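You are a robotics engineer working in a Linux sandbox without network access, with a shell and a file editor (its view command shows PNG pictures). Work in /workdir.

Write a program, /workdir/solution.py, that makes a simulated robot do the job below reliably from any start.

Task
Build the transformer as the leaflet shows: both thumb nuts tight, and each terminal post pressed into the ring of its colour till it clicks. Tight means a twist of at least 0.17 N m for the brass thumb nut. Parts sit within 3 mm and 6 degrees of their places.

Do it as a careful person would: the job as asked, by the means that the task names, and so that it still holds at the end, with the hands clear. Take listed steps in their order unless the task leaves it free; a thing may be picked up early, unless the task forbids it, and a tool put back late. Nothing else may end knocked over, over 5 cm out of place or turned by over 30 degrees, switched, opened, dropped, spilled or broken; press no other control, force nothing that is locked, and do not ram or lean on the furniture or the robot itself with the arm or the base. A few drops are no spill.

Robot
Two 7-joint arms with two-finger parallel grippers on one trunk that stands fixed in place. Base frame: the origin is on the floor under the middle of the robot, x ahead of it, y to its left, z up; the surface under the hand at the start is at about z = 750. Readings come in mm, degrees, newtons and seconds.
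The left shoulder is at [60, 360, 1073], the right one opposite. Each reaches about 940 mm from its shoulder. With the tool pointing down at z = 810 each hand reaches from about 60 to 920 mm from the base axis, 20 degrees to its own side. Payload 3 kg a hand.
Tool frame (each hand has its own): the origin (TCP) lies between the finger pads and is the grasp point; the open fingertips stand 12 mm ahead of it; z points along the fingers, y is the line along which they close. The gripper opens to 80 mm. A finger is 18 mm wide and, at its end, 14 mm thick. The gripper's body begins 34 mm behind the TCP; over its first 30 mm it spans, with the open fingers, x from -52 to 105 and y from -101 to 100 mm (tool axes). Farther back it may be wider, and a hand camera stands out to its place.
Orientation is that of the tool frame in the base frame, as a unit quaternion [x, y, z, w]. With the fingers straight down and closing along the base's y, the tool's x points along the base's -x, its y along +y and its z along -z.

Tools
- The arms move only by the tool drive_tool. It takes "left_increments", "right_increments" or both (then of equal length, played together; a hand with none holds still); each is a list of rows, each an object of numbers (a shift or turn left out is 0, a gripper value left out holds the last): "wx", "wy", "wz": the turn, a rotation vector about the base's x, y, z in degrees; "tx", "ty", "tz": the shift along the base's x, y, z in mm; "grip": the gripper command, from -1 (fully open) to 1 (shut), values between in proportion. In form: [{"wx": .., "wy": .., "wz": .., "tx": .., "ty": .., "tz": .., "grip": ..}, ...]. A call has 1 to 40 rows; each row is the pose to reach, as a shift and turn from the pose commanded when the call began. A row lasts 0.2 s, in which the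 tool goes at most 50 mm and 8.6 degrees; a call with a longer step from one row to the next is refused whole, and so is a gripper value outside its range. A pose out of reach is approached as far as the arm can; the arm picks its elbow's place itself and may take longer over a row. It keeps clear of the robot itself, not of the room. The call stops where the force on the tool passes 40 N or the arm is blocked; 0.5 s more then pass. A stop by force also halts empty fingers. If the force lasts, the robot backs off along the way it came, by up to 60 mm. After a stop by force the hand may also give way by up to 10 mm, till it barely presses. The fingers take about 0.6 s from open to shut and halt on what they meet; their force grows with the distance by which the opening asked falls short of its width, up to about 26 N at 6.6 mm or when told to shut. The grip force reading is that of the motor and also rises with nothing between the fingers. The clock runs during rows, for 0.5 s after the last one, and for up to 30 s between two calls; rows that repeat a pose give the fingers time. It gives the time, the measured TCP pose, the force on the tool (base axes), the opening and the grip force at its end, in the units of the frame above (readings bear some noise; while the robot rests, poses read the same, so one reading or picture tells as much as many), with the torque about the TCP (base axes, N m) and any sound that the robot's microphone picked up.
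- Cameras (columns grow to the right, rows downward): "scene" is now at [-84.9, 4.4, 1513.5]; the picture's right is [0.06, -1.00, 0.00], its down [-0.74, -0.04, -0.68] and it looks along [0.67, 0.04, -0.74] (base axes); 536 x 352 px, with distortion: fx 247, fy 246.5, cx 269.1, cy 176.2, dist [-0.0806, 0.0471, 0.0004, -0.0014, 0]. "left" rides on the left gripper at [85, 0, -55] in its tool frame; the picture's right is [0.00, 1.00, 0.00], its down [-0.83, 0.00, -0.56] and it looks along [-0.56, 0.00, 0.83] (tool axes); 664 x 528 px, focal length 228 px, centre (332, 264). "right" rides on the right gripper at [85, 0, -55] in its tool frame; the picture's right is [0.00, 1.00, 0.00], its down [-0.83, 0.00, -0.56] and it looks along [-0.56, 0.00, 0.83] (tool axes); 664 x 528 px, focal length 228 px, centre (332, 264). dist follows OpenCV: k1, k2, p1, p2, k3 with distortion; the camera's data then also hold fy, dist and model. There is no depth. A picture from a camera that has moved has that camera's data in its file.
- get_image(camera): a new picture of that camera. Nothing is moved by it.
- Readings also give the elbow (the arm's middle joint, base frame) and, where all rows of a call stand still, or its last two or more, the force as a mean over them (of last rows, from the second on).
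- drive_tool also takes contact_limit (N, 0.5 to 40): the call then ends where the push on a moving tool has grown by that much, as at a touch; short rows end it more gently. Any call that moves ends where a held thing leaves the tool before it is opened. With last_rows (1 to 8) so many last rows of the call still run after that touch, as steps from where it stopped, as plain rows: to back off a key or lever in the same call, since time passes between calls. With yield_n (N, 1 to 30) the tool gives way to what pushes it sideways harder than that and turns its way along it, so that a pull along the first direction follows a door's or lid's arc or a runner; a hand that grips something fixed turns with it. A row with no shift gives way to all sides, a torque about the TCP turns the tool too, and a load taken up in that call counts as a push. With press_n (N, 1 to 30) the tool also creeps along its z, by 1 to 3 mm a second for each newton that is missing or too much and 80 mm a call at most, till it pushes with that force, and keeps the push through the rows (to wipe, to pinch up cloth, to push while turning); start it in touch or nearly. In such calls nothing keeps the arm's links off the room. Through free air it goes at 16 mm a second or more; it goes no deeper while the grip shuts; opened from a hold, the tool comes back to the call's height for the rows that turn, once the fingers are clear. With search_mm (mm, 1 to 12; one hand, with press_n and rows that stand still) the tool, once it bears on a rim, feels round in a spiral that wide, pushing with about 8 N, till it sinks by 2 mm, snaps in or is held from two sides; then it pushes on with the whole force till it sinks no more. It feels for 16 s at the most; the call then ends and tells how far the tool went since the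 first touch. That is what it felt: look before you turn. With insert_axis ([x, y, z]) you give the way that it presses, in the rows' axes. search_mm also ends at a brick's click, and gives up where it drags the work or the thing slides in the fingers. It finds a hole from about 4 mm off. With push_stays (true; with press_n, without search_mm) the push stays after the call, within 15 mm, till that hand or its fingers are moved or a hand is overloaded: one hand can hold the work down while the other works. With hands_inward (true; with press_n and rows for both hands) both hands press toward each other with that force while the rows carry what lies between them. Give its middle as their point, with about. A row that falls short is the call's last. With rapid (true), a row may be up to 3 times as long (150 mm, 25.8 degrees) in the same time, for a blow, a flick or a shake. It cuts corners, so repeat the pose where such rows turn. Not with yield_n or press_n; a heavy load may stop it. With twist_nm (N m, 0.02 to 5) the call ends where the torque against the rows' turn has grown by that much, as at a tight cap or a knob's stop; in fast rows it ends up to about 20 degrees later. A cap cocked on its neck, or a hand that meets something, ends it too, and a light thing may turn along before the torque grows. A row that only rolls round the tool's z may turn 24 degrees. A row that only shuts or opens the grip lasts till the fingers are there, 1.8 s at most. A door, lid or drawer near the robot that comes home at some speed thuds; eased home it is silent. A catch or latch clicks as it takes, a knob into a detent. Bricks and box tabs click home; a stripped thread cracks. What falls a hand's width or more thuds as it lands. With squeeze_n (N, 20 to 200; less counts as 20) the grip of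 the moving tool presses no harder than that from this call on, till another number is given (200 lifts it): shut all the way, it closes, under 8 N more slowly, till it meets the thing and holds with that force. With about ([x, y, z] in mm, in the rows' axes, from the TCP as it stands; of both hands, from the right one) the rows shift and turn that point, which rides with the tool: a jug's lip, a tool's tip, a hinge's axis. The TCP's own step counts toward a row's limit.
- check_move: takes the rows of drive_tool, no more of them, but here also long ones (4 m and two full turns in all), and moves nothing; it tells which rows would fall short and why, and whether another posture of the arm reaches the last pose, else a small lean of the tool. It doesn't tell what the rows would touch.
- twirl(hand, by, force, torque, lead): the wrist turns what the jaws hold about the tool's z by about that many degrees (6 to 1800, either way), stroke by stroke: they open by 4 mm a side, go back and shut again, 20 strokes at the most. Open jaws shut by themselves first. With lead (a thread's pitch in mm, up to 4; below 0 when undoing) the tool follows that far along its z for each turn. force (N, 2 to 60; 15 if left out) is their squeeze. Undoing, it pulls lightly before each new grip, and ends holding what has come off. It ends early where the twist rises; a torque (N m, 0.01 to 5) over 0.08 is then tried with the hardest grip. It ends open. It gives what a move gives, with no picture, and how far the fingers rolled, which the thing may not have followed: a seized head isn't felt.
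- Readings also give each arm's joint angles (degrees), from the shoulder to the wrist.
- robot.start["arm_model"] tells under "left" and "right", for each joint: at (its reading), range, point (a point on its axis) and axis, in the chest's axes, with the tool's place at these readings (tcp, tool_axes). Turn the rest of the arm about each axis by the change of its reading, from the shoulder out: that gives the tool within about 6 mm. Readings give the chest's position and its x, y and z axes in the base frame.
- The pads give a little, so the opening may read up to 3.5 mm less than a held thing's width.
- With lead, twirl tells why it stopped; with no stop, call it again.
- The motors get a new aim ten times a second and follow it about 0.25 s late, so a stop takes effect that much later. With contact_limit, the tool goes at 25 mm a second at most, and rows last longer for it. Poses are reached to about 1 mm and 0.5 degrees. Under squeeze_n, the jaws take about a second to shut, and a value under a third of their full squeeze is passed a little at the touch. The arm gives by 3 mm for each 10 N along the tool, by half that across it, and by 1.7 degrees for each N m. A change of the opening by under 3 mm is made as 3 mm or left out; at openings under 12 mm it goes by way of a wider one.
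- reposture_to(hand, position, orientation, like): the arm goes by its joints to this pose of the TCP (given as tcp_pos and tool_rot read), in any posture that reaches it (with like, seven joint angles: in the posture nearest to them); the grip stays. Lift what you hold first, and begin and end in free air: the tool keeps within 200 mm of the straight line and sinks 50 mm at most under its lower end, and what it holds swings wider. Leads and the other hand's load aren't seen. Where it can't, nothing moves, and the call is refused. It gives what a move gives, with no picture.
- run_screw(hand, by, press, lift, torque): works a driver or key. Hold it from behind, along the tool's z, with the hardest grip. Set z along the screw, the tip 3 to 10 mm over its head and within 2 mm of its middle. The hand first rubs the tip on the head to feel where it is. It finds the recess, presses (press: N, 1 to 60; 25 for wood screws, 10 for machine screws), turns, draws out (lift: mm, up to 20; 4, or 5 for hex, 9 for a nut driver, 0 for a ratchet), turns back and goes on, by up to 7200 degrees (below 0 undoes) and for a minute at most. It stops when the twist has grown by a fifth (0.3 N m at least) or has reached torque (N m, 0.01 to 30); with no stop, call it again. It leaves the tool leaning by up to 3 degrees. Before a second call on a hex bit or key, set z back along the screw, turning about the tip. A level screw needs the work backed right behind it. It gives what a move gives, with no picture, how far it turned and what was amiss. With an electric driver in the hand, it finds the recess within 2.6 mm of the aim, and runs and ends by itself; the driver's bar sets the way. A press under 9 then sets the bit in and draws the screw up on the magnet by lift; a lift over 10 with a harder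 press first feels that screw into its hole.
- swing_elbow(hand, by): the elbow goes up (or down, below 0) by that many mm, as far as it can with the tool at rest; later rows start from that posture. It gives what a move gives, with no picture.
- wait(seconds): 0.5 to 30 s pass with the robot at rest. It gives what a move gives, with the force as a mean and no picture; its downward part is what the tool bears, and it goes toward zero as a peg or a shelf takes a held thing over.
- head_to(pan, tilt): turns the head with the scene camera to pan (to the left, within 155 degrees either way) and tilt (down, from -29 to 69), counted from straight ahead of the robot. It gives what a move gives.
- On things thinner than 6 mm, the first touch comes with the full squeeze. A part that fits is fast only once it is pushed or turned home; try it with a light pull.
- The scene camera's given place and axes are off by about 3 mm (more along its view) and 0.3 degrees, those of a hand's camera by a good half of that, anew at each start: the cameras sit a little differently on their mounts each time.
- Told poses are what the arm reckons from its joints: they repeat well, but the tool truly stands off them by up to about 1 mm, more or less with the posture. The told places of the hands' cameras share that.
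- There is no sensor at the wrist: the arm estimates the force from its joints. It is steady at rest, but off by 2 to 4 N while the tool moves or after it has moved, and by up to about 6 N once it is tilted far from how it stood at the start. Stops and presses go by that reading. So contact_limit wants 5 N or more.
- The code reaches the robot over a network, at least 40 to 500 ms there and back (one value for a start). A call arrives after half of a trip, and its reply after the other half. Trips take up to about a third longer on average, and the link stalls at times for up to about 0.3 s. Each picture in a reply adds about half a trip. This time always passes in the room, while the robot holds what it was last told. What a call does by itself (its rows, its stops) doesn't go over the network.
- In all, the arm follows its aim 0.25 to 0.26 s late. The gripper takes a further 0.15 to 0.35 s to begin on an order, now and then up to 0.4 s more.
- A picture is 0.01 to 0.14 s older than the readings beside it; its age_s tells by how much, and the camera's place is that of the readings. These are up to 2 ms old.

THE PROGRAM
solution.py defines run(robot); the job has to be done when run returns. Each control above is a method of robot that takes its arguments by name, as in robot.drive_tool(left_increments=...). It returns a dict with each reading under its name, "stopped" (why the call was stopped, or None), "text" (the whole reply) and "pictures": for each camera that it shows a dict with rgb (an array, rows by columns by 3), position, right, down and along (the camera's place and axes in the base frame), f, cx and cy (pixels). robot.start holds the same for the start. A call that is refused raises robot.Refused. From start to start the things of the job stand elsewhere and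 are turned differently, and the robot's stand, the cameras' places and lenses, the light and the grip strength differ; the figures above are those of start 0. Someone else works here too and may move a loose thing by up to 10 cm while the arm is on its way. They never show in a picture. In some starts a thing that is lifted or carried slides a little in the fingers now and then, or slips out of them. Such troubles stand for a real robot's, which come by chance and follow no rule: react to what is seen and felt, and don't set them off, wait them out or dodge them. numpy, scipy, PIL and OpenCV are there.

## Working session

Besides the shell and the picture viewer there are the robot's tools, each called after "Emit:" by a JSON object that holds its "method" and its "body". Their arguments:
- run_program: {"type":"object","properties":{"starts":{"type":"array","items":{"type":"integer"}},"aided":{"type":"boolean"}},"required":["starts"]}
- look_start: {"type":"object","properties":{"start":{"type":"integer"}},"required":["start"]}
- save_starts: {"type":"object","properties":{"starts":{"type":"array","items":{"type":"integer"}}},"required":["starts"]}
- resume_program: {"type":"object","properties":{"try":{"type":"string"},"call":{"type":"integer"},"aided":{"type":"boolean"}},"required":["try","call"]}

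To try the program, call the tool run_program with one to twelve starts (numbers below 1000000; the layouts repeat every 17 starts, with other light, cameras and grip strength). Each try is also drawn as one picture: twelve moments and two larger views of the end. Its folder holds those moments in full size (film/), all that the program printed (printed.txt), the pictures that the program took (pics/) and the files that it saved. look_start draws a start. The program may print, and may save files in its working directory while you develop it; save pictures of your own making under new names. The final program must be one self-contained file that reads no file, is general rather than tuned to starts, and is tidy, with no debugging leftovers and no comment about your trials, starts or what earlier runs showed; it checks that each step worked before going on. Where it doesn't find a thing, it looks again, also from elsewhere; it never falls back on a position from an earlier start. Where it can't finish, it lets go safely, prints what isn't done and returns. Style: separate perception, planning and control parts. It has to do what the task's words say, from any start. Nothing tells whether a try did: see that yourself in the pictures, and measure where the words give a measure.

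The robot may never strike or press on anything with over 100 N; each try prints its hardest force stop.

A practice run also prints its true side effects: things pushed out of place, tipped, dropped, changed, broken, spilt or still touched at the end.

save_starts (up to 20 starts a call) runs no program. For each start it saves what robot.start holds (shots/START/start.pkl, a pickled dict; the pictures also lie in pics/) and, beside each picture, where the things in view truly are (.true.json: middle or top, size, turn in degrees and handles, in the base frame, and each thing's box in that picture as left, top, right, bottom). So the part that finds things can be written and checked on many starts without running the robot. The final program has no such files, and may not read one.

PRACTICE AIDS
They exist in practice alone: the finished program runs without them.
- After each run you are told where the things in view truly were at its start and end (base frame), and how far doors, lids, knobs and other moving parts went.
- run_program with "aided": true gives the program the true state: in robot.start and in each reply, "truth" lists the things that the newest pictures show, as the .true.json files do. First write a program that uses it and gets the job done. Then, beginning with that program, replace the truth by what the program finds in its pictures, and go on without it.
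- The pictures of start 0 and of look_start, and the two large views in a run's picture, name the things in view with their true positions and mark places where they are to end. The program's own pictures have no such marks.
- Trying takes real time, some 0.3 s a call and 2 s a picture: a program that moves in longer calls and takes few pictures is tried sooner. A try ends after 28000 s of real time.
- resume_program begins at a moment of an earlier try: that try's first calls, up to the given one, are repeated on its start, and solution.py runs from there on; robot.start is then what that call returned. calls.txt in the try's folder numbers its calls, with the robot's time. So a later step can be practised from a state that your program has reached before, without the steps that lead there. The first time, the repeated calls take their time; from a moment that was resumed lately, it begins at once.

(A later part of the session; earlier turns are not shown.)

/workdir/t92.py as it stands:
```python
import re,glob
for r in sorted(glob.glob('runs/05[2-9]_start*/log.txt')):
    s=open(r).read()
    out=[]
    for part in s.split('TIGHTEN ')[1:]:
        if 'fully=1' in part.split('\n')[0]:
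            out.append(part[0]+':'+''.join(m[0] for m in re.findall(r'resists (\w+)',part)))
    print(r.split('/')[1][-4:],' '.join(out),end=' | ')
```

Emit:
{"method": "run_program", "body": {"starts": [1813,1814,1816,1817,1818,1819,1820,1821,1822,1823,1824,1825]}}

```text
start 1813: the program ran to its end; ended at 1226 s after 522 calls; force stops 0; side effects: none; picture: runs/056_start1813/film.png
truly, at the start (base frame, mm): transformer core middle [704.0, -123.0, 820.0], turned -102.0 degrees; green spacer middle [653.0, 287.0, 755.0], turned -136.0 degrees; green spacer middle [533.0, 179.0, 755.0], turned 54.0 degrees; bare copper coil middle [568.0, -167.0, 762.0], turned -177.0 degrees; bare copper coil middle [524.0, 58.0, 762.0], turned 27.0 degrees; green spacer middle [634.0, 105.0, 755.0], turned -140.0 degrees; green spacer middle [615.0, 199.0, 755.0], turned 102.0 degrees; taped coil middle [752.0, 191.0, 760.0], turned -170.0 degrees; taped coil middle [770.0, 62.0, 760.0], turned 133.0 degrees; core yoke middle [494.0, -38.0, 758.0], turned 15.0 degrees; porcelain sleeve middle [588.0, -347.0, 757.0], turned -31.0 degrees; porcelain sleeve middle [759.0, -570.0, 757.0], turned 173.0 degrees; terminal board middle [728.0, -380.0, 766.0], turned -90.0 degrees; brass thumb nut middle [797.0, -289.0, 757.0], turned 27.0 degrees; brass thumb nut middle [559.0, -498.0, 757.0], turned -67.0 degrees; green terminal post middle [680.0, -365.0, 757.0], turned 85.0 degrees
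truly, at the end (base frame, mm): transformer core middle [704.0, -123.0, 820.0], turned -102.0 degrees; green spacer middle [712.0, -90.0, 817.0], turned 78.0 degrees; green spacer middle [698.0, -157.0, 783.0], turned 168.0 degrees; bare copper coil middle [712.0, -89.0, 800.0], turned 78.0 degrees; bare copper coil middle [698.0, -158.0, 800.0], turned -12.0 degrees; green spacer middle [712.0, -90.0, 783.0], turned 78.0 degrees; green spacer middle [698.0, -158.0, 817.0], turned 168.0 degrees; taped coil middle [712.0, -90.0, 832.0], turned 78.0 degrees; taped coil middle [698.0, -158.0, 832.0], turned -12.0 degrees; core yoke middle [705.0, -124.0, 853.0], turned 78.0 degrees; porcelain sleeve middle [689.0, -198.0, 868.0], turned -36.0 degrees; terminal board middle [705.0, -124.0, 879.0], turned -102.0 degrees; brass thumb nut middle [720.0, -49.0, 890.0], turned 7.0 degrees; brass thumb nut middle [688.0, -198.0, 890.0], turned 85.0 degrees; green terminal post middle [700.0, -145.0, 888.0], turned -58.0 degrees; black terminal post middle [714.0, -81.0, 888.0], turned -56.0 degrees
The transformer is built: both nuts are tight and all five posts have clicked home.

start 1814: the program ran to its end; ended at 1540 s after 604 calls; force stops 0; side effects: none; picture: runs/056_start1814/film.png
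truly, at the start (base frame, mm): transformer core middle [652.0, -147.0, 820.0], turned -82.0 degrees; green spacer middle [446.0, 77.0, 755.0], turned -76.0 degrees; green spacer middle [464.0, 215.0, 755.0], turned 60.0 degrees; bare copper coil middle [532.0, 43.0, 762.0], turned -122.0 degrees; bare copper coil middle [673.0, 271.0, 762.0], turned -169.0 degrees; green spacer middle [791.0, 198.0, 755.0], turned 67.0 degrees; green spacer middle [679.0, 6.0, 755.0], turned 82.0 degrees; taped coil middle [582.0, 261.0, 760.0], turned -78.0 degrees; taped coil middle [624.0, 147.0, 760.0], turned -40.0 degrees; core yoke middle [750.0, -132.0, 758.0], turned -97.0 degrees; porcelain sleeve middle [517.0, -258.0, 757.0], turned 175.0 degrees; porcelain sleeve middle [504.0, -94.0, 757.0], turned 27.0 degrees; terminal board middle [725.0, -378.0, 766.0], turned -87.0 degrees; brass thumb nut middle [797.0, -289.0, 757.0], turned -57.0 degrees; brass thumb nut middle [532.0, -408.0, 757.0], turned -66.0 degrees; green terminal post middle [799.0, -399.0, 757.0], turned -160.0 degrees
truly, at the end (base frame, mm): transformer core middle [653.0, -147.0, 820.0], turned -82.0 degrees; green spacer middle [659.0, -181.0, 783.0], turned -82.0 degrees; green spacer middle [659.0, -182.0, 817.0], turned -172.0 degrees; bare copper coil middle [659.0, -181.0, 800.0], turned -172.0 degrees; bare copper coil middle [649.0, -112.0, 800.0], turned 98.0 degrees; green spacer middle [649.0, -113.0, 783.0], turned 99.0 degrees; green spacer middle [649.0, -113.0, 817.0], turned 98.0 degrees; taped coil middle [659.0, -181.0, 832.0], turned -172.0 degrees; taped coil middle [649.0, -113.0, 832.0], turned 8.0 degrees; core yoke middle [654.0, -147.0, 853.0], turned -82.0 degrees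; porcelain sleeve middle [665.0, -222.0, 868.0], turned -119.0 degrees; porcelain sleeve middle [643.0, -72.0, 868.0], turned -59.0 degrees; terminal board middle [654.0, -147.0, 879.0], turned -82.0 degrees; brass thumb nut middle [643.0, -72.0, 890.0], turned -90.0 degrees; brass thumb nut middle [664.0, -222.0, 890.0], turned 50.0 degrees; green terminal post middle [657.0, -169.0, 888.0], turned -37.0 degrees
The transformer is built: both nuts are tight and all five posts have clicked home.

start 1816: the program ran to its end; ended at 1409 s after 633 calls; force stops 0; side effects: none; picture: runs/056_start1816/film.png
truly, at the start (base frame, mm): transformer core middle [533.0, 55.0, 820.0], turned -138.0 degrees; green spacer middle [727.0, -27.0, 755.0], turned 136.0 degrees; green spacer middle [716.0, 175.0, 755.0], turned 84.0 degrees; bare copper coil middle [688.0, 96.0, 762.0], turned 46.0 degrees; bare copper coil middle [460.0, 274.0, 762.0], turned 33.0 degrees; green spacer middle [569.0, 423.0, 755.0], turned 39.0 degrees; green spacer middle [826.0, 216.0, 755.0], turned 25.0 degrees; taped coil middle [618.0, 253.0, 760.0], turned 70.0 degrees; taped coil middle [783.0, 315.0, 760.0], turned -99.0 degrees; core yoke middle [809.0, 41.0, 758.0], turned -94.0 degrees; porcelain sleeve middle [687.0, -95.0, 757.0], turned 72.0 degrees; porcelain sleeve middle [606.0, -358.0, 757.0], turned 110.0 degrees; terminal board middle [814.0, -245.0, 766.0], turned -89.0 degrees; brass thumb nut middle [746.0, -382.0, 757.0], turned 10.0 degrees; brass thumb nut middle [419.0, -315.0, 757.0], turned 57.0 degrees; green terminal post middle [560.0, -147.0, 757.0], turned 3.0 degrees
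truly, at the end (base frame, mm): transformer core middle [532.0, 57.0, 820.0], turned -139.0 degrees; green spacer middle [506.0, 34.0, 783.0], turned 131.0 degrees; bare copper coil middle [559.0, 80.0, 800.0], turned 41.0 degrees; bare copper coil middle [507.0, 34.0, 800.0], turned -139.0 degrees; green spacer middle [558.0, 80.0, 817.0], turned -140.0 degrees; green spacer middle [506.0, 35.0, 817.0], turned 131.0 degrees; taped coil middle [506.0, 35.0, 832.0], turned 41.0 degrees; taped coil middle [558.0, 80.0, 832.0], turned 131.0 degrees; core yoke middle [533.0, 57.0, 853.0], turned 41.0 degrees; terminal board middle [532.0, 57.0, 879.0], turned -139.0 degrees; brass thumb nut middle [590.0, 107.0, 890.0], turned 91.0 degrees; brass thumb nut middle [475.0, 7.0, 890.0], turned 10.0 degrees; green terminal post middle [516.0, 43.0, 888.0], turned -92.0 degrees; black terminal post middle [565.0, 86.0, 888.0], turned 50.0 degrees; blue terminal post middle [499.0, 28.0, 888.0], turned -140.0 degrees; red terminal post middle [549.0, 71.0, 888.0], turned -110.0 degrees
The transformer is built: both nuts are tight and all five posts have clicked home.

start 1817: the program ran to its end; ended at 1289 s after 582 calls; force stops 0; side effects: none; picture: runs/056_start1817/film.png
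truly, at the start (base frame, mm): transformer core middle [648.0, -130.0, 820.0], turned -90.0 degrees; green spacer middle [483.0, -268.0, 755.0], turned 73.0 degrees; green spacer middle [786.0, 140.0, 755.0], turned 153.0 degrees; bare copper coil middle [561.0, 20.0, 762.0], turned -104.0 degrees; bare copper coil middle [680.0, 261.0, 762.0], turned 60.0 degrees; green spacer middle [479.0, 95.0, 755.0], turned 39.0 degrees; green spacer middle [767.0, 55.0, 755.0], turned 81.0 degrees; taped coil middle [694.0, 25.0, 760.0], turned -1.0 degrees; taped coil middle [686.0, 109.0, 760.0], turned 176.0 degrees; core yoke middle [763.0, -122.0, 758.0], turned -93.0 degrees; porcelain sleeve middle [519.0, -355.0, 757.0], turned -140.0 degrees; porcelain sleeve middle [586.0, -535.0, 757.0], turned 74.0 degrees; terminal board middle [734.0, -380.0, 766.0], turned -101.0 degrees; brass thumb nut middle [543.0, -550.0, 757.0], turned 102.0 degrees; brass thumb nut middle [771.0, -252.0, 757.0], turned 81.0 degrees; green terminal post middle [530.0, -113.0, 757.0], turned -159.0 degrees
truly, at the end (base frame, mm): transformer core middle [647.0, -130.0, 820.0], turned -90.0 degrees; green spacer middle [647.0, -164.0, 817.0], turned 91.0 degrees; green spacer middle [646.0, -95.0, 783.0], turned 90.0 degrees; bare copper coil middle [647.0, -164.0, 800.0], turned 0.0 degrees; bare copper coil middle [647.0, -95.0, 800.0], turned -90.0 degrees; green spacer middle [647.0, -165.0, 783.0], turned 90.0 degrees; green spacer middle [646.0, -96.0, 817.0], turned 0.0 degrees; taped coil middle [647.0, -164.0, 832.0], turned -90.0 degrees; taped coil middle [646.0, -95.0, 832.0], turned -180.0 degrees; core yoke middle [646.0, -130.0, 853.0], turned -90.0 degrees; porcelain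 sleeve middle [647.0, -206.0, 868.0], turned -80.0 degrees; terminal board middle [647.0, -130.0, 879.0], turned -90.0 degrees; brass thumb nut middle [647.0, -206.0, 890.0], turned -73.0 degrees; brass thumb nut middle [647.0, -54.0, 890.0], turned -58.0 degrees; green terminal post middle [647.0, -152.0, 888.0], turned -59.0 degrees; black terminal post middle [647.0, -86.0, 888.0], turned -60.0 degrees
The transformer is built: both nuts are tight and all five posts have clicked home.

start 1818: the program ran to its end; ended at 1327 s after 574 calls; force stops 0; side effects: none; picture: runs/056_start1818/film.png
truly, at the start (base frame, mm): transformer core middle [698.0, -30.0, 820.0], turned -90.0 degrees; green spacer middle [546.0, -155.0, 755.0], turned 61.0 degrees; green spacer middle [744.0, 232.0, 755.0], turned -39.0 degrees; bare copper coil middle [650.0, 377.0, 762.0], turned 67.0 degrees; bare copper coil middle [811.0, 313.0, 762.0], turned 106.0 degrees; green spacer middle [487.0, 345.0, 755.0], turned -17.0 degrees; green spacer middle [784.0, 115.0, 755.0], turned -36.0 degrees; taped coil middle [505.0, 157.0, 760.0], turned -65.0 degrees; taped coil middle [628.0, 176.0, 760.0], turned 148.0 degrees; core yoke middle [537.0, 16.0, 758.0], turned 153.0 degrees; porcelain sleeve middle [542.0, -446.0, 757.0], turned 2.0 degrees; porcelain sleeve middle [638.0, -320.0, 757.0], turned 78.0 degrees; terminal board middle [768.0, -277.0, 766.0], turned -88.0 degrees; brass thumb nut middle [621.0, -254.0, 757.0], turned 135.0 degrees; brass thumb nut middle [636.0, -188.0, 757.0], turned 155.0 degrees; green terminal post middle [597.0, -73.0, 757.0], turned -102.0 degrees
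truly, at the end (base frame, mm): transformer core middle [696.0, 127.0, 820.0], turned -91.0 degrees; green spacer middle [696.0, 92.0, 783.0], turned 179.0 degrees; green spacer middle [697.0, 162.0, 783.0], turned -1.0 degrees; bare copper coil middle [696.0, 92.0, 800.0], turned 179.0 degrees; bare copper coil middle [696.0, 162.0, 800.0], turned 89.0 degrees; green spacer middle [696.0, 92.0, 817.0], turned 89.0 degrees; green spacer middle [696.0, 162.0, 817.0], turned 0.0 degrees; taped coil middle [696.0, 92.0, 832.0], turned -91.0 degrees; taped coil middle [696.0, 162.0, 832.0], turned 89.0 degrees; core yoke middle [696.0, 127.0, 853.0], turned 89.0 degrees; porcelain sleeve middle [696.0, 51.0, 868.0], turned 73.0 degrees; terminal board middle [697.0, 127.0, 879.0], turned -91.0 degrees; brass thumb nut middle [695.0, 51.0, 890.0], turned 77.0 degrees; brass thumb nut middle [697.0, 203.0, 890.0], turned 98.0 degrees; green terminal post middle [696.0, 105.0, 888.0], turned -45.0 degrees; black terminal post middle [697.0, 171.0, 888.0], turned -60.0 degrees
The transformer is built: both nuts are tight and all five posts have clicked home.

start 1819: the program ran to its end; ended at 1433 s after 580 calls; force stops 0; side effects: none; picture: runs/056_start1819/film.png
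truly, at the start (base frame, mm): transformer core middle [648.0, 70.0, 820.0], turned -90.0 degrees; green spacer middle [519.0, 54.0, 755.0], turned 163.0 degrees; green spacer middle [604.0, 451.0, 755.0], turned 80.0 degrees; bare copper coil middle [440.0, 293.0, 762.0], turned -12.0 degrees; bare copper coil middle [561.0, 286.0, 762.0], turned -32.0 degrees; green spacer middle [703.0, 446.0, 755.0], turned 32.0 degrees; green spacer middle [552.0, 155.0, 755.0], turned 72.0 degrees; taped coil middle [468.0, 374.0, 760.0], turned -138.0 degrees; taped coil middle [465.0, 172.0, 760.0], turned -140.0 degrees; core yoke middle [765.0, 194.0, 758.0], turned 93.0 degrees; porcelain sleeve middle [585.0, -148.0, 757.0], turned 4.0 degrees; porcelain sleeve middle [531.0, -223.0, 757.0], turned -112.0 degrees; terminal board middle [708.0, -162.0, 766.0], turned -91.0 degrees; brass thumb nut middle [425.0, -211.0, 757.0], turned -24.0 degrees; brass thumb nut middle [782.0, -71.0, 757.0], turned -67.0 degrees; green terminal post middle [737.0, 36.0, 757.0], turned -92.0 degrees
truly, at the end (base frame, mm): transformer core middle [648.0, 70.0, 820.0], turned -89.0 degrees; green spacer middle [649.0, 36.0, 817.0], turned -89.0 degrees; green spacer middle [648.0, 105.0, 817.0], turned -89.0 degrees; bare copper coil middle [648.0, 35.0, 800.0], turned 91.0 degrees; bare copper coil middle [647.0, 105.0, 800.0], turned 1.0 degrees; green spacer middle [648.0, 105.0, 783.0], turned 1.0 degrees; green spacer middle [648.0, 36.0, 783.0], turned -179.0 degrees; taped coil middle [649.0, 35.0, 832.0], turned 91.0 degrees; taped coil middle [648.0, 105.0, 832.0], turned -89.0 degrees; core yoke middle [648.0, 71.0, 853.0], turned 90.0 degrees; porcelain sleeve middle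 [649.0, -5.0, 868.0], turned 21.0 degrees; terminal board middle [648.0, 70.0, 879.0], turned -89.0 degrees; brass thumb nut middle [647.0, 146.0, 890.0], turned 62.0 degrees; brass thumb nut middle [649.0, -6.0, 890.0], turned -56.0 degrees; green terminal post middle [649.0, 48.0, 888.0], turned -105.0 degrees; black terminal post middle [648.0, 114.0, 888.0], turned 68.0 degrees
The transformer is built: both nuts are tight and all five posts have clicked home.

start 1820: the program ran to its end; ended at 1418 s after 598 calls; force stops 0; side effects: none; picture: runs/056_start1820/film.png
truly, at the start (base frame, mm): transformer core middle [748.0, 70.0, 820.0], turned -90.0 degrees; green spacer middle [673.0, 417.0, 755.0], turned -36.0 degrees; green spacer middle [549.0, 48.0, 755.0], turned 120.0 degrees; bare copper coil middle [586.0, 259.0, 762.0], turned -7.0 degrees; bare copper coil middle [818.0, 443.0, 762.0], turned -159.0 degrees; green spacer middle [734.0, 286.0, 755.0], turned -163.0 degrees; green spacer middle [839.0, 304.0, 755.0], turned -150.0 degrees; taped coil middle [625.0, 140.0, 760.0], turned 7.0 degrees; taped coil middle [648.0, 333.0, 760.0], turned 174.0 degrees; core yoke middle [851.0, 122.0, 758.0], turned 107.0 degrees; porcelain sleeve middle [631.0, -143.0, 757.0], turned 164.0 degrees; porcelain sleeve middle [851.0, -38.0, 757.0], turned -67.0 degrees; terminal board middle [814.0, -189.0, 766.0], turned -88.0 degrees; brass thumb nut middle [651.0, -234.0, 757.0], turned -20.0 degrees; brass thumb nut middle [687.0, -94.0, 757.0], turned -38.0 degrees; green terminal post middle [922.0, -173.0, 757.0], turned -91.0 degrees
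truly, at the end (base frame, mm): transformer core middle [748.0, 70.0, 820.0], turned -90.0 degrees; green spacer middle [748.0, 105.0, 817.0], turned 180.0 degrees; green spacer middle [747.0, 36.0, 783.0], turned 180.0 degrees; bare copper coil middle [748.0, 36.0, 800.0], turned 90.0 degrees; bare copper coil middle [747.0, 106.0, 800.0], turned 90.0 degrees; green spacer middle [748.0, 105.0, 783.0], turned 90.0 degrees; green spacer middle [747.0, 36.0, 817.0], turned 0.0 degrees; taped coil middle [747.0, 105.0, 832.0], turned -90.0 degrees; taped coil middle [747.0, 36.0, 832.0], turned 180.0 degrees; core yoke middle [747.0, 70.0, 853.0], turned 90.0 degrees; porcelain sleeve middle [748.0, -5.0, 868.0], turned 7.0 degrees; terminal board middle [748.0, 71.0, 879.0], turned -90.0 degrees; brass thumb nut middle [748.0, -6.0, 890.0], turned -163.0 degrees; brass thumb nut middle [748.0, 146.0, 890.0], turned 61.0 degrees; green terminal post middle [748.0, 48.0, 888.0], turned -94.0 degrees; black terminal post middle [747.0, 114.0, 888.0], turned 54.0 degrees
The transformer is built: both nuts are tight and all five posts have clicked home.

start 1821: the program ran to its end; ended at 1380 s after 617 calls; force stops 0; side effects: none; picture: runs/056_start1821/film.png
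truly, at the start (base frame, mm): transformer core middle [645.0, 17.0, 820.0], turned -97.0 degrees; green spacer middle [523.0, 65.0, 755.0], turned -45.0 degrees; green spacer middle [464.0, 261.0, 755.0], turned -53.0 degrees; bare copper coil middle [640.0, 342.0, 762.0], turned 124.0 degrees; bare copper coil middle [882.0, 284.0, 762.0], turned 31.0 degrees; green spacer middle [671.0, 426.0, 755.0], turned 68.0 degrees; green spacer middle [704.0, 191.0, 755.0], turned -73.0 degrees; taped coil middle [532.0, 367.0, 760.0], turned 128.0 degrees; taped coil middle [529.0, 161.0, 760.0], turned 56.0 degrees; core yoke middle [752.0, 31.0, 758.0], turned -89.0 degrees; porcelain sleeve middle [604.0, 179.0, 757.0], turned 94.0 degrees; porcelain sleeve middle [465.0, -43.0, 757.0], turned -96.0 degrees; terminal board middle [728.0, -230.0, 766.0], turned -90.0 degrees; brass thumb nut middle [794.0, -350.0, 757.0], turned 99.0 degrees; brass thumb nut middle [484.0, -237.0, 757.0], turned -104.0 degrees; green terminal post middle [743.0, -94.0, 757.0], turned -170.0 degrees
truly, at the end (base frame, mm): transformer core middle [646.0, 17.0, 820.0], turned -97.0 degrees; green spacer middle [641.0, -19.0, 783.0], turned -98.0 degrees; green spacer middle [641.0, -17.0, 817.0], turned -7.0 degrees; bare copper coil middle [650.0, 51.0, 800.0], turned -7.0 degrees; bare copper coil middle [641.0, -17.0, 800.0], turned -97.0 degrees; green spacer middle [651.0, 51.0, 817.0], turned 83.0 degrees; green spacer middle [651.0, 52.0, 783.0], turned 173.0 degrees; taped coil middle [642.0, -17.0, 832.0], turned 173.0 degrees; taped coil middle [651.0, 51.0, 832.0], turned 83.0 degrees; core yoke middle [646.0, 17.0, 853.0], turned -97.0 degrees; porcelain sleeve middle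 [656.0, 92.0, 868.0], turned -154.0 degrees; porcelain sleeve middle [637.0, -59.0, 868.0], turned -177.0 degrees; terminal board middle [646.0, 17.0, 879.0], turned -97.0 degrees; brass thumb nut middle [655.0, 92.0, 890.0], turned -168.0 degrees; brass thumb nut middle [636.0, -59.0, 890.0], turned -34.0 degrees; green terminal post middle [644.0, -5.0, 888.0], turned -28.0 degrees
The transformer is built: both nuts are tight and all five posts have clicked home.

start 1822: the program ran to its end; ended at 1714 s after 662 calls; force stops 0; side effects: none; picture: runs/056_start1822/film.png
truly, at the start (base frame, mm): transformer core middle [744.0, -94.0, 820.0], turned -88.0 degrees; green spacer middle [574.0, 54.0, 755.0], turned -169.0 degrees; green spacer middle [678.0, 274.0, 755.0], turned 94.0 degrees; bare copper coil middle [818.0, 317.0, 762.0], turned 106.0 degrees; bare copper coil middle [742.0, 84.0, 762.0], turned -135.0 degrees; green spacer middle [492.0, 68.0, 755.0], turned -173.0 degrees; green spacer middle [882.0, 111.0, 755.0], turned -177.0 degrees; taped coil middle [890.0, 202.0, 760.0], turned -67.0 degrees; taped coil middle [726.0, 180.0, 760.0], turned 138.0 degrees; core yoke middle [867.0, -68.0, 758.0], turned -107.0 degrees; porcelain sleeve middle [658.0, -325.0, 757.0], turned 94.0 degrees; porcelain sleeve middle [628.0, -69.0, 757.0], turned 0.0 degrees; terminal board middle [864.0, -338.0, 766.0], turned -87.0 degrees; brass thumb nut middle [864.0, -198.0, 757.0], turned 24.0 degrees; brass thumb nut middle [665.0, -424.0, 757.0], turned 36.0 degrees; green terminal post middle [541.0, -149.0, 757.0], turned 168.0 degrees
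truly, at the end (base frame, mm): transformer core middle [743.0, -94.0, 820.0], turned -88.0 degrees; green spacer middle [742.0, -59.0, 783.0], turned 92.0 degrees; green spacer middle [742.0, -59.0, 817.0], turned 2.0 degrees; bare copper coil middle [745.0, -129.0, 800.0], turned -87.0 degrees; bare copper coil middle [742.0, -59.0, 800.0], turned -88.0 degrees; green spacer middle [744.0, -129.0, 783.0], turned 92.0 degrees; green spacer middle [745.0, -128.0, 817.0], turned -177.0 degrees; taped coil middle [745.0, -128.0, 832.0], turned 92.0 degrees; taped coil middle [742.0, -59.0, 832.0], turned -178.0 degrees; core yoke middle [743.0, -94.0, 853.0], turned -87.0 degrees; porcelain sleeve middle [747.0, -169.0, 868.0], turned 145.0 degrees; terminal board middle [744.0, -94.0, 879.0], turned -88.0 degrees; brass thumb nut middle [747.0, -170.0, 890.0], turned -175.0 degrees; brass thumb nut middle [740.0, -18.0, 890.0], turned -21.0 degrees; green terminal post middle [744.0, -116.0, 888.0], turned -117.0 degrees; black terminal post middle [742.0, -50.0, 888.0], turned 94.0 degrees
The transformer is built: both nuts are tight and all five posts have clicked home.

start 1823: the program ran to its end; ended at 1369 s after 622 calls; force stops 0; side effects: none; picture: runs/056_start1823/film.png
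truly, at the start (base frame, mm): transformer core middle [748.0, 20.0, 820.0], turned -90.0 degrees; green spacer middle [708.0, 179.0, 755.0], turned 31.0 degrees; green spacer middle [648.0, 333.0, 755.0], turned -24.0 degrees; bare copper coil middle [709.0, 255.0, 762.0], turned 1.0 degrees; bare copper coil middle [720.0, 420.0, 762.0], turned -165.0 degrees; green spacer middle [526.0, 217.0, 755.0], turned 58.0 degrees; green spacer middle [767.0, 340.0, 755.0], turned 71.0 degrees; taped coil middle [555.0, 335.0, 760.0], turned -91.0 degrees; taped coil middle [872.0, 251.0, 760.0], turned 145.0 degrees; core yoke middle [873.0, 44.0, 758.0], turned -74.0 degrees; porcelain sleeve middle [941.0, -348.0, 757.0], turned 164.0 degrees; porcelain sleeve middle [522.0, 68.0, 757.0], turned 53.0 degrees; terminal board middle [828.0, -183.0, 766.0], turned -94.0 degrees; brass thumb nut middle [655.0, -42.0, 757.0], turned 92.0 degrees; brass thumb nut middle [773.0, -386.0, 757.0], turned -136.0 degrees; green terminal post middle [634.0, 89.0, 757.0], turned 48.0 degrees
truly, at the end (base frame, mm): transformer core middle [748.0, 20.0, 820.0], turned -90.0 degrees; green spacer middle [749.0, 55.0, 817.0], turned 0.0 degrees; green spacer middle [748.0, -14.0, 817.0], turned 90.0 degrees; bare copper coil middle [748.0, -14.0, 800.0], turned 90.0 degrees; bare copper coil middle [749.0, 55.0, 800.0], turned 179.0 degrees; green spacer middle [748.0, -15.0, 783.0], turned 180.0 degrees; green spacer middle [748.0, 55.0, 783.0], turned 90.0 degrees; taped coil middle [749.0, 55.0, 832.0], turned 179.0 degrees; taped coil middle [748.0, -15.0, 832.0], turned 90.0 degrees; core yoke middle [748.0, 21.0, 853.0], turned -90.0 degrees; porcelain sleeve middle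 [748.0, -56.0, 868.0], turned 179.0 degrees; terminal board middle [749.0, 20.0, 879.0], turned -90.0 degrees; brass thumb nut middle [749.0, 96.0, 890.0], turned -53.0 degrees; brass thumb nut middle [747.0, -56.0, 890.0], turned -126.0 degrees; green terminal post middle [749.0, -2.0, 888.0], turned -60.0 degrees; black terminal post middle [749.0, 64.0, 888.0], turned -121.0 degrees
The transformer is built: both nuts are tight and all five posts have clicked home.

start 1824: the program ran to its end; ended at 1373 s after 579 calls; force stops 0; side effects: none; picture: runs/056_start1824/film.png
truly, at the start (base frame, mm): transformer core middle [693.0, -34.0, 820.0], turned 95.0 degrees; green spacer middle [569.0, 69.0, 755.0], turned 23.0 degrees; green spacer middle [606.0, 299.0, 755.0], turned -148.0 degrees; bare copper coil middle [716.0, 116.0, 762.0], turned -94.0 degrees; bare copper coil middle [684.0, 283.0, 762.0], turned -92.0 degrees; green spacer middle [638.0, 202.0, 755.0], turned 39.0 degrees; green spacer middle [780.0, 250.0, 755.0], turned 50.0 degrees; taped coil middle [800.0, 353.0, 760.0], turned -51.0 degrees; taped coil middle [793.0, -2.0, 760.0], turned 91.0 degrees; core yoke middle [485.0, -16.0, 758.0], turned 90.0 degrees; porcelain sleeve middle [630.0, -271.0, 757.0], turned 133.0 degrees; porcelain sleeve middle [806.0, -137.0, 757.0], turned -60.0 degrees; terminal board middle [789.0, -260.0, 766.0], turned -93.0 degrees; brass thumb nut middle [753.0, -430.0, 757.0], turned -77.0 degrees; brass thumb nut middle [544.0, -295.0, 757.0], turned -115.0 degrees; green terminal post middle [607.0, -358.0, 757.0], turned 82.0 degrees
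truly, at the end (base frame, mm): transformer core middle [694.0, -34.0, 820.0], turned 95.0 degrees; green spacer middle [697.0, -69.0, 783.0], turned 5.0 degrees; green spacer middle [697.0, -70.0, 817.0], turned -85.0 degrees; bare copper coil middle [691.0, 0.0, 800.0], turned -85.0 degrees; bare copper coil middle [697.0, -69.0, 800.0], turned 5.0 degrees; green spacer middle [691.0, 0.0, 817.0], turned 95.0 degrees; green spacer middle [692.0, 0.0, 783.0], turned -85.0 degrees; taped coil middle [692.0, 0.0, 832.0], turned 5.0 degrees; taped coil middle [697.0, -69.0, 832.0], turned 5.0 degrees; core yoke middle [694.0, -35.0, 853.0], turned 95.0 degrees; porcelain sleeve middle [701.0, -110.0, 868.0], turned -131.0 degrees; terminal board middle [695.0, -34.0, 879.0], turned -85.0 degrees; brass thumb nut middle [687.0, 42.0, 890.0], turned 59.0 degrees; brass thumb nut middle [700.0, -110.0, 890.0], turned -137.0 degrees; green terminal post middle [696.0, -56.0, 888.0], turned -42.0 degrees; black terminal post middle [691.0, 10.0, 888.0], turned 100.0 degrees
The transformer is built: both nuts are tight and all five posts have clicked home.

start 1825: the program ran to its end; ended at 1437 s after 650 calls; force stops 0; side effects: none; picture: runs/056_start1825/film.png
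truly, at the start (base frame, mm): transformer core middle [656.0, -142.0, 820.0], turned -89.0 degrees; green spacer middle [432.0, -55.0, 755.0], turned -94.0 degrees; green spacer middle [437.0, 70.0, 755.0], turned 139.0 degrees; bare copper coil middle [682.0, 22.0, 762.0], turned -94.0 degrees; bare copper coil middle [474.0, 252.0, 762.0], turned 156.0 degrees; green spacer middle [593.0, 127.0, 755.0], turned -38.0 degrees; green spacer middle [685.0, 99.0, 755.0], turned 57.0 degrees; taped coil middle [806.0, 171.0, 760.0], turned 138.0 degrees; taped coil middle [555.0, -62.0, 760.0], turned -81.0 degrees; core yoke middle [767.0, -81.0, 758.0], turned -78.0 degrees; porcelain sleeve middle [912.0, -364.0, 757.0], turned -83.0 degrees; porcelain sleeve middle [484.0, -132.0, 757.0], turned 139.0 degrees; terminal board middle [737.0, -351.0, 766.0], turned -79.0 degrees; brass thumb nut middle [429.0, -212.0, 757.0], turned -115.0 degrees; brass thumb nut middle [713.0, -552.0, 757.0], turned -132.0 degrees; green terminal post middle [656.0, -533.0, 757.0], turned 95.0 degrees
truly, at the end (base frame, mm): transformer core middle [656.0, -142.0, 820.0], turned -90.0 degrees; green spacer middle [655.0, -107.0, 817.0], turned -180.0 degrees; green spacer middle [656.0, -176.0, 817.0], turned -90.0 degrees; bare copper coil middle [655.0, -106.0, 800.0], turned -89.0 degrees; bare copper coil middle [656.0, -176.0, 800.0], turned -90.0 degrees; green spacer middle [656.0, -177.0, 783.0], turned 1.0 degrees; green spacer middle [655.0, -107.0, 783.0], turned 91.0 degrees; taped coil middle [656.0, -176.0, 832.0], turned 0.0 degrees; taped coil middle [655.0, -106.0, 832.0], turned -180.0 degrees; core yoke middle [655.0, -141.0, 853.0], turned 91.0 degrees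; porcelain sleeve middle [656.0, -218.0, 868.0], turned 98.0 degrees; terminal board middle [656.0, -142.0, 879.0], turned -90.0 degrees; brass thumb nut middle [656.0, -218.0, 890.0], turned -10.0 degrees; brass thumb nut middle [655.0, -66.0, 890.0], turned -57.0 degrees; green terminal post middle [656.0, -164.0, 888.0], turned -124.0 degrees; black terminal post middle [656.0, -98.0, 888.0], turned 76.0 degrees
The transformer is built: both nuts are tight and all five posts have clicked home.
```

```bash
cd /workdir; python3 t92.py | tr '|' '\n' | tail -13 | tr '\n' '|'; echo; for s in runs/056_start*; do echo "== ${s: -4} slips $(grep -c 'STOP.*held thing left' $s/log.txt) $(grep -E "TROUBLE" $s/log.txt | grep -v "held thing" | cut -c9-100 | uniq -c | head -6 | tr -s ' ' | tr '\n' ';')"; done; cat src/0_head.py
```

```text
 1813 r:TT r:TFTT | 1814 r:FTT r:TFTT | 1816 r:FFTT r:TT | 1817 r:TT r:TT | 1818 r:FTT r:TT | 1819 r:FTT r:TT | 1820 l:FTT l:TT | 1821 l:TT l:TT | 1822 r:TT r:TT | 1823 l:TT r:TT | 1824 r:TT r:TT | 1825 r:TT r:TT | 
== 1813 slips 0 
== 1814 slips 2 
== 1816 slips 3 
== 1817 slips 0  1 the sleeve does not show in the jaws as it was taken; 1 the nut does not find its rod;
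== 1818 slips 0 
== 1819 slips 0 
== 1820 slips 0  1 the jaws read 0 mm on the spacer;
== 1821 slips 1 
== 1822 slips 0  1 the yoke goes on at one end only;
== 1823 slips 2 
== 1824 slips 0 
== 1825 slips 1  1 the right arm has no clear way;
"""Builds the transformer kit as its leaflet shows."""
import collections
import copy
import functools
import itertools
import re

import cv2
import numpy as np
from numpy.linalg import norm
from scipy import ndimage
from scipy.optimize import least_squares, linear_sum_assignment
from scipy.spatial import KDTree
from scipy.spatial.distance import cdist
from scipy.spatial.transform import Rotation
```

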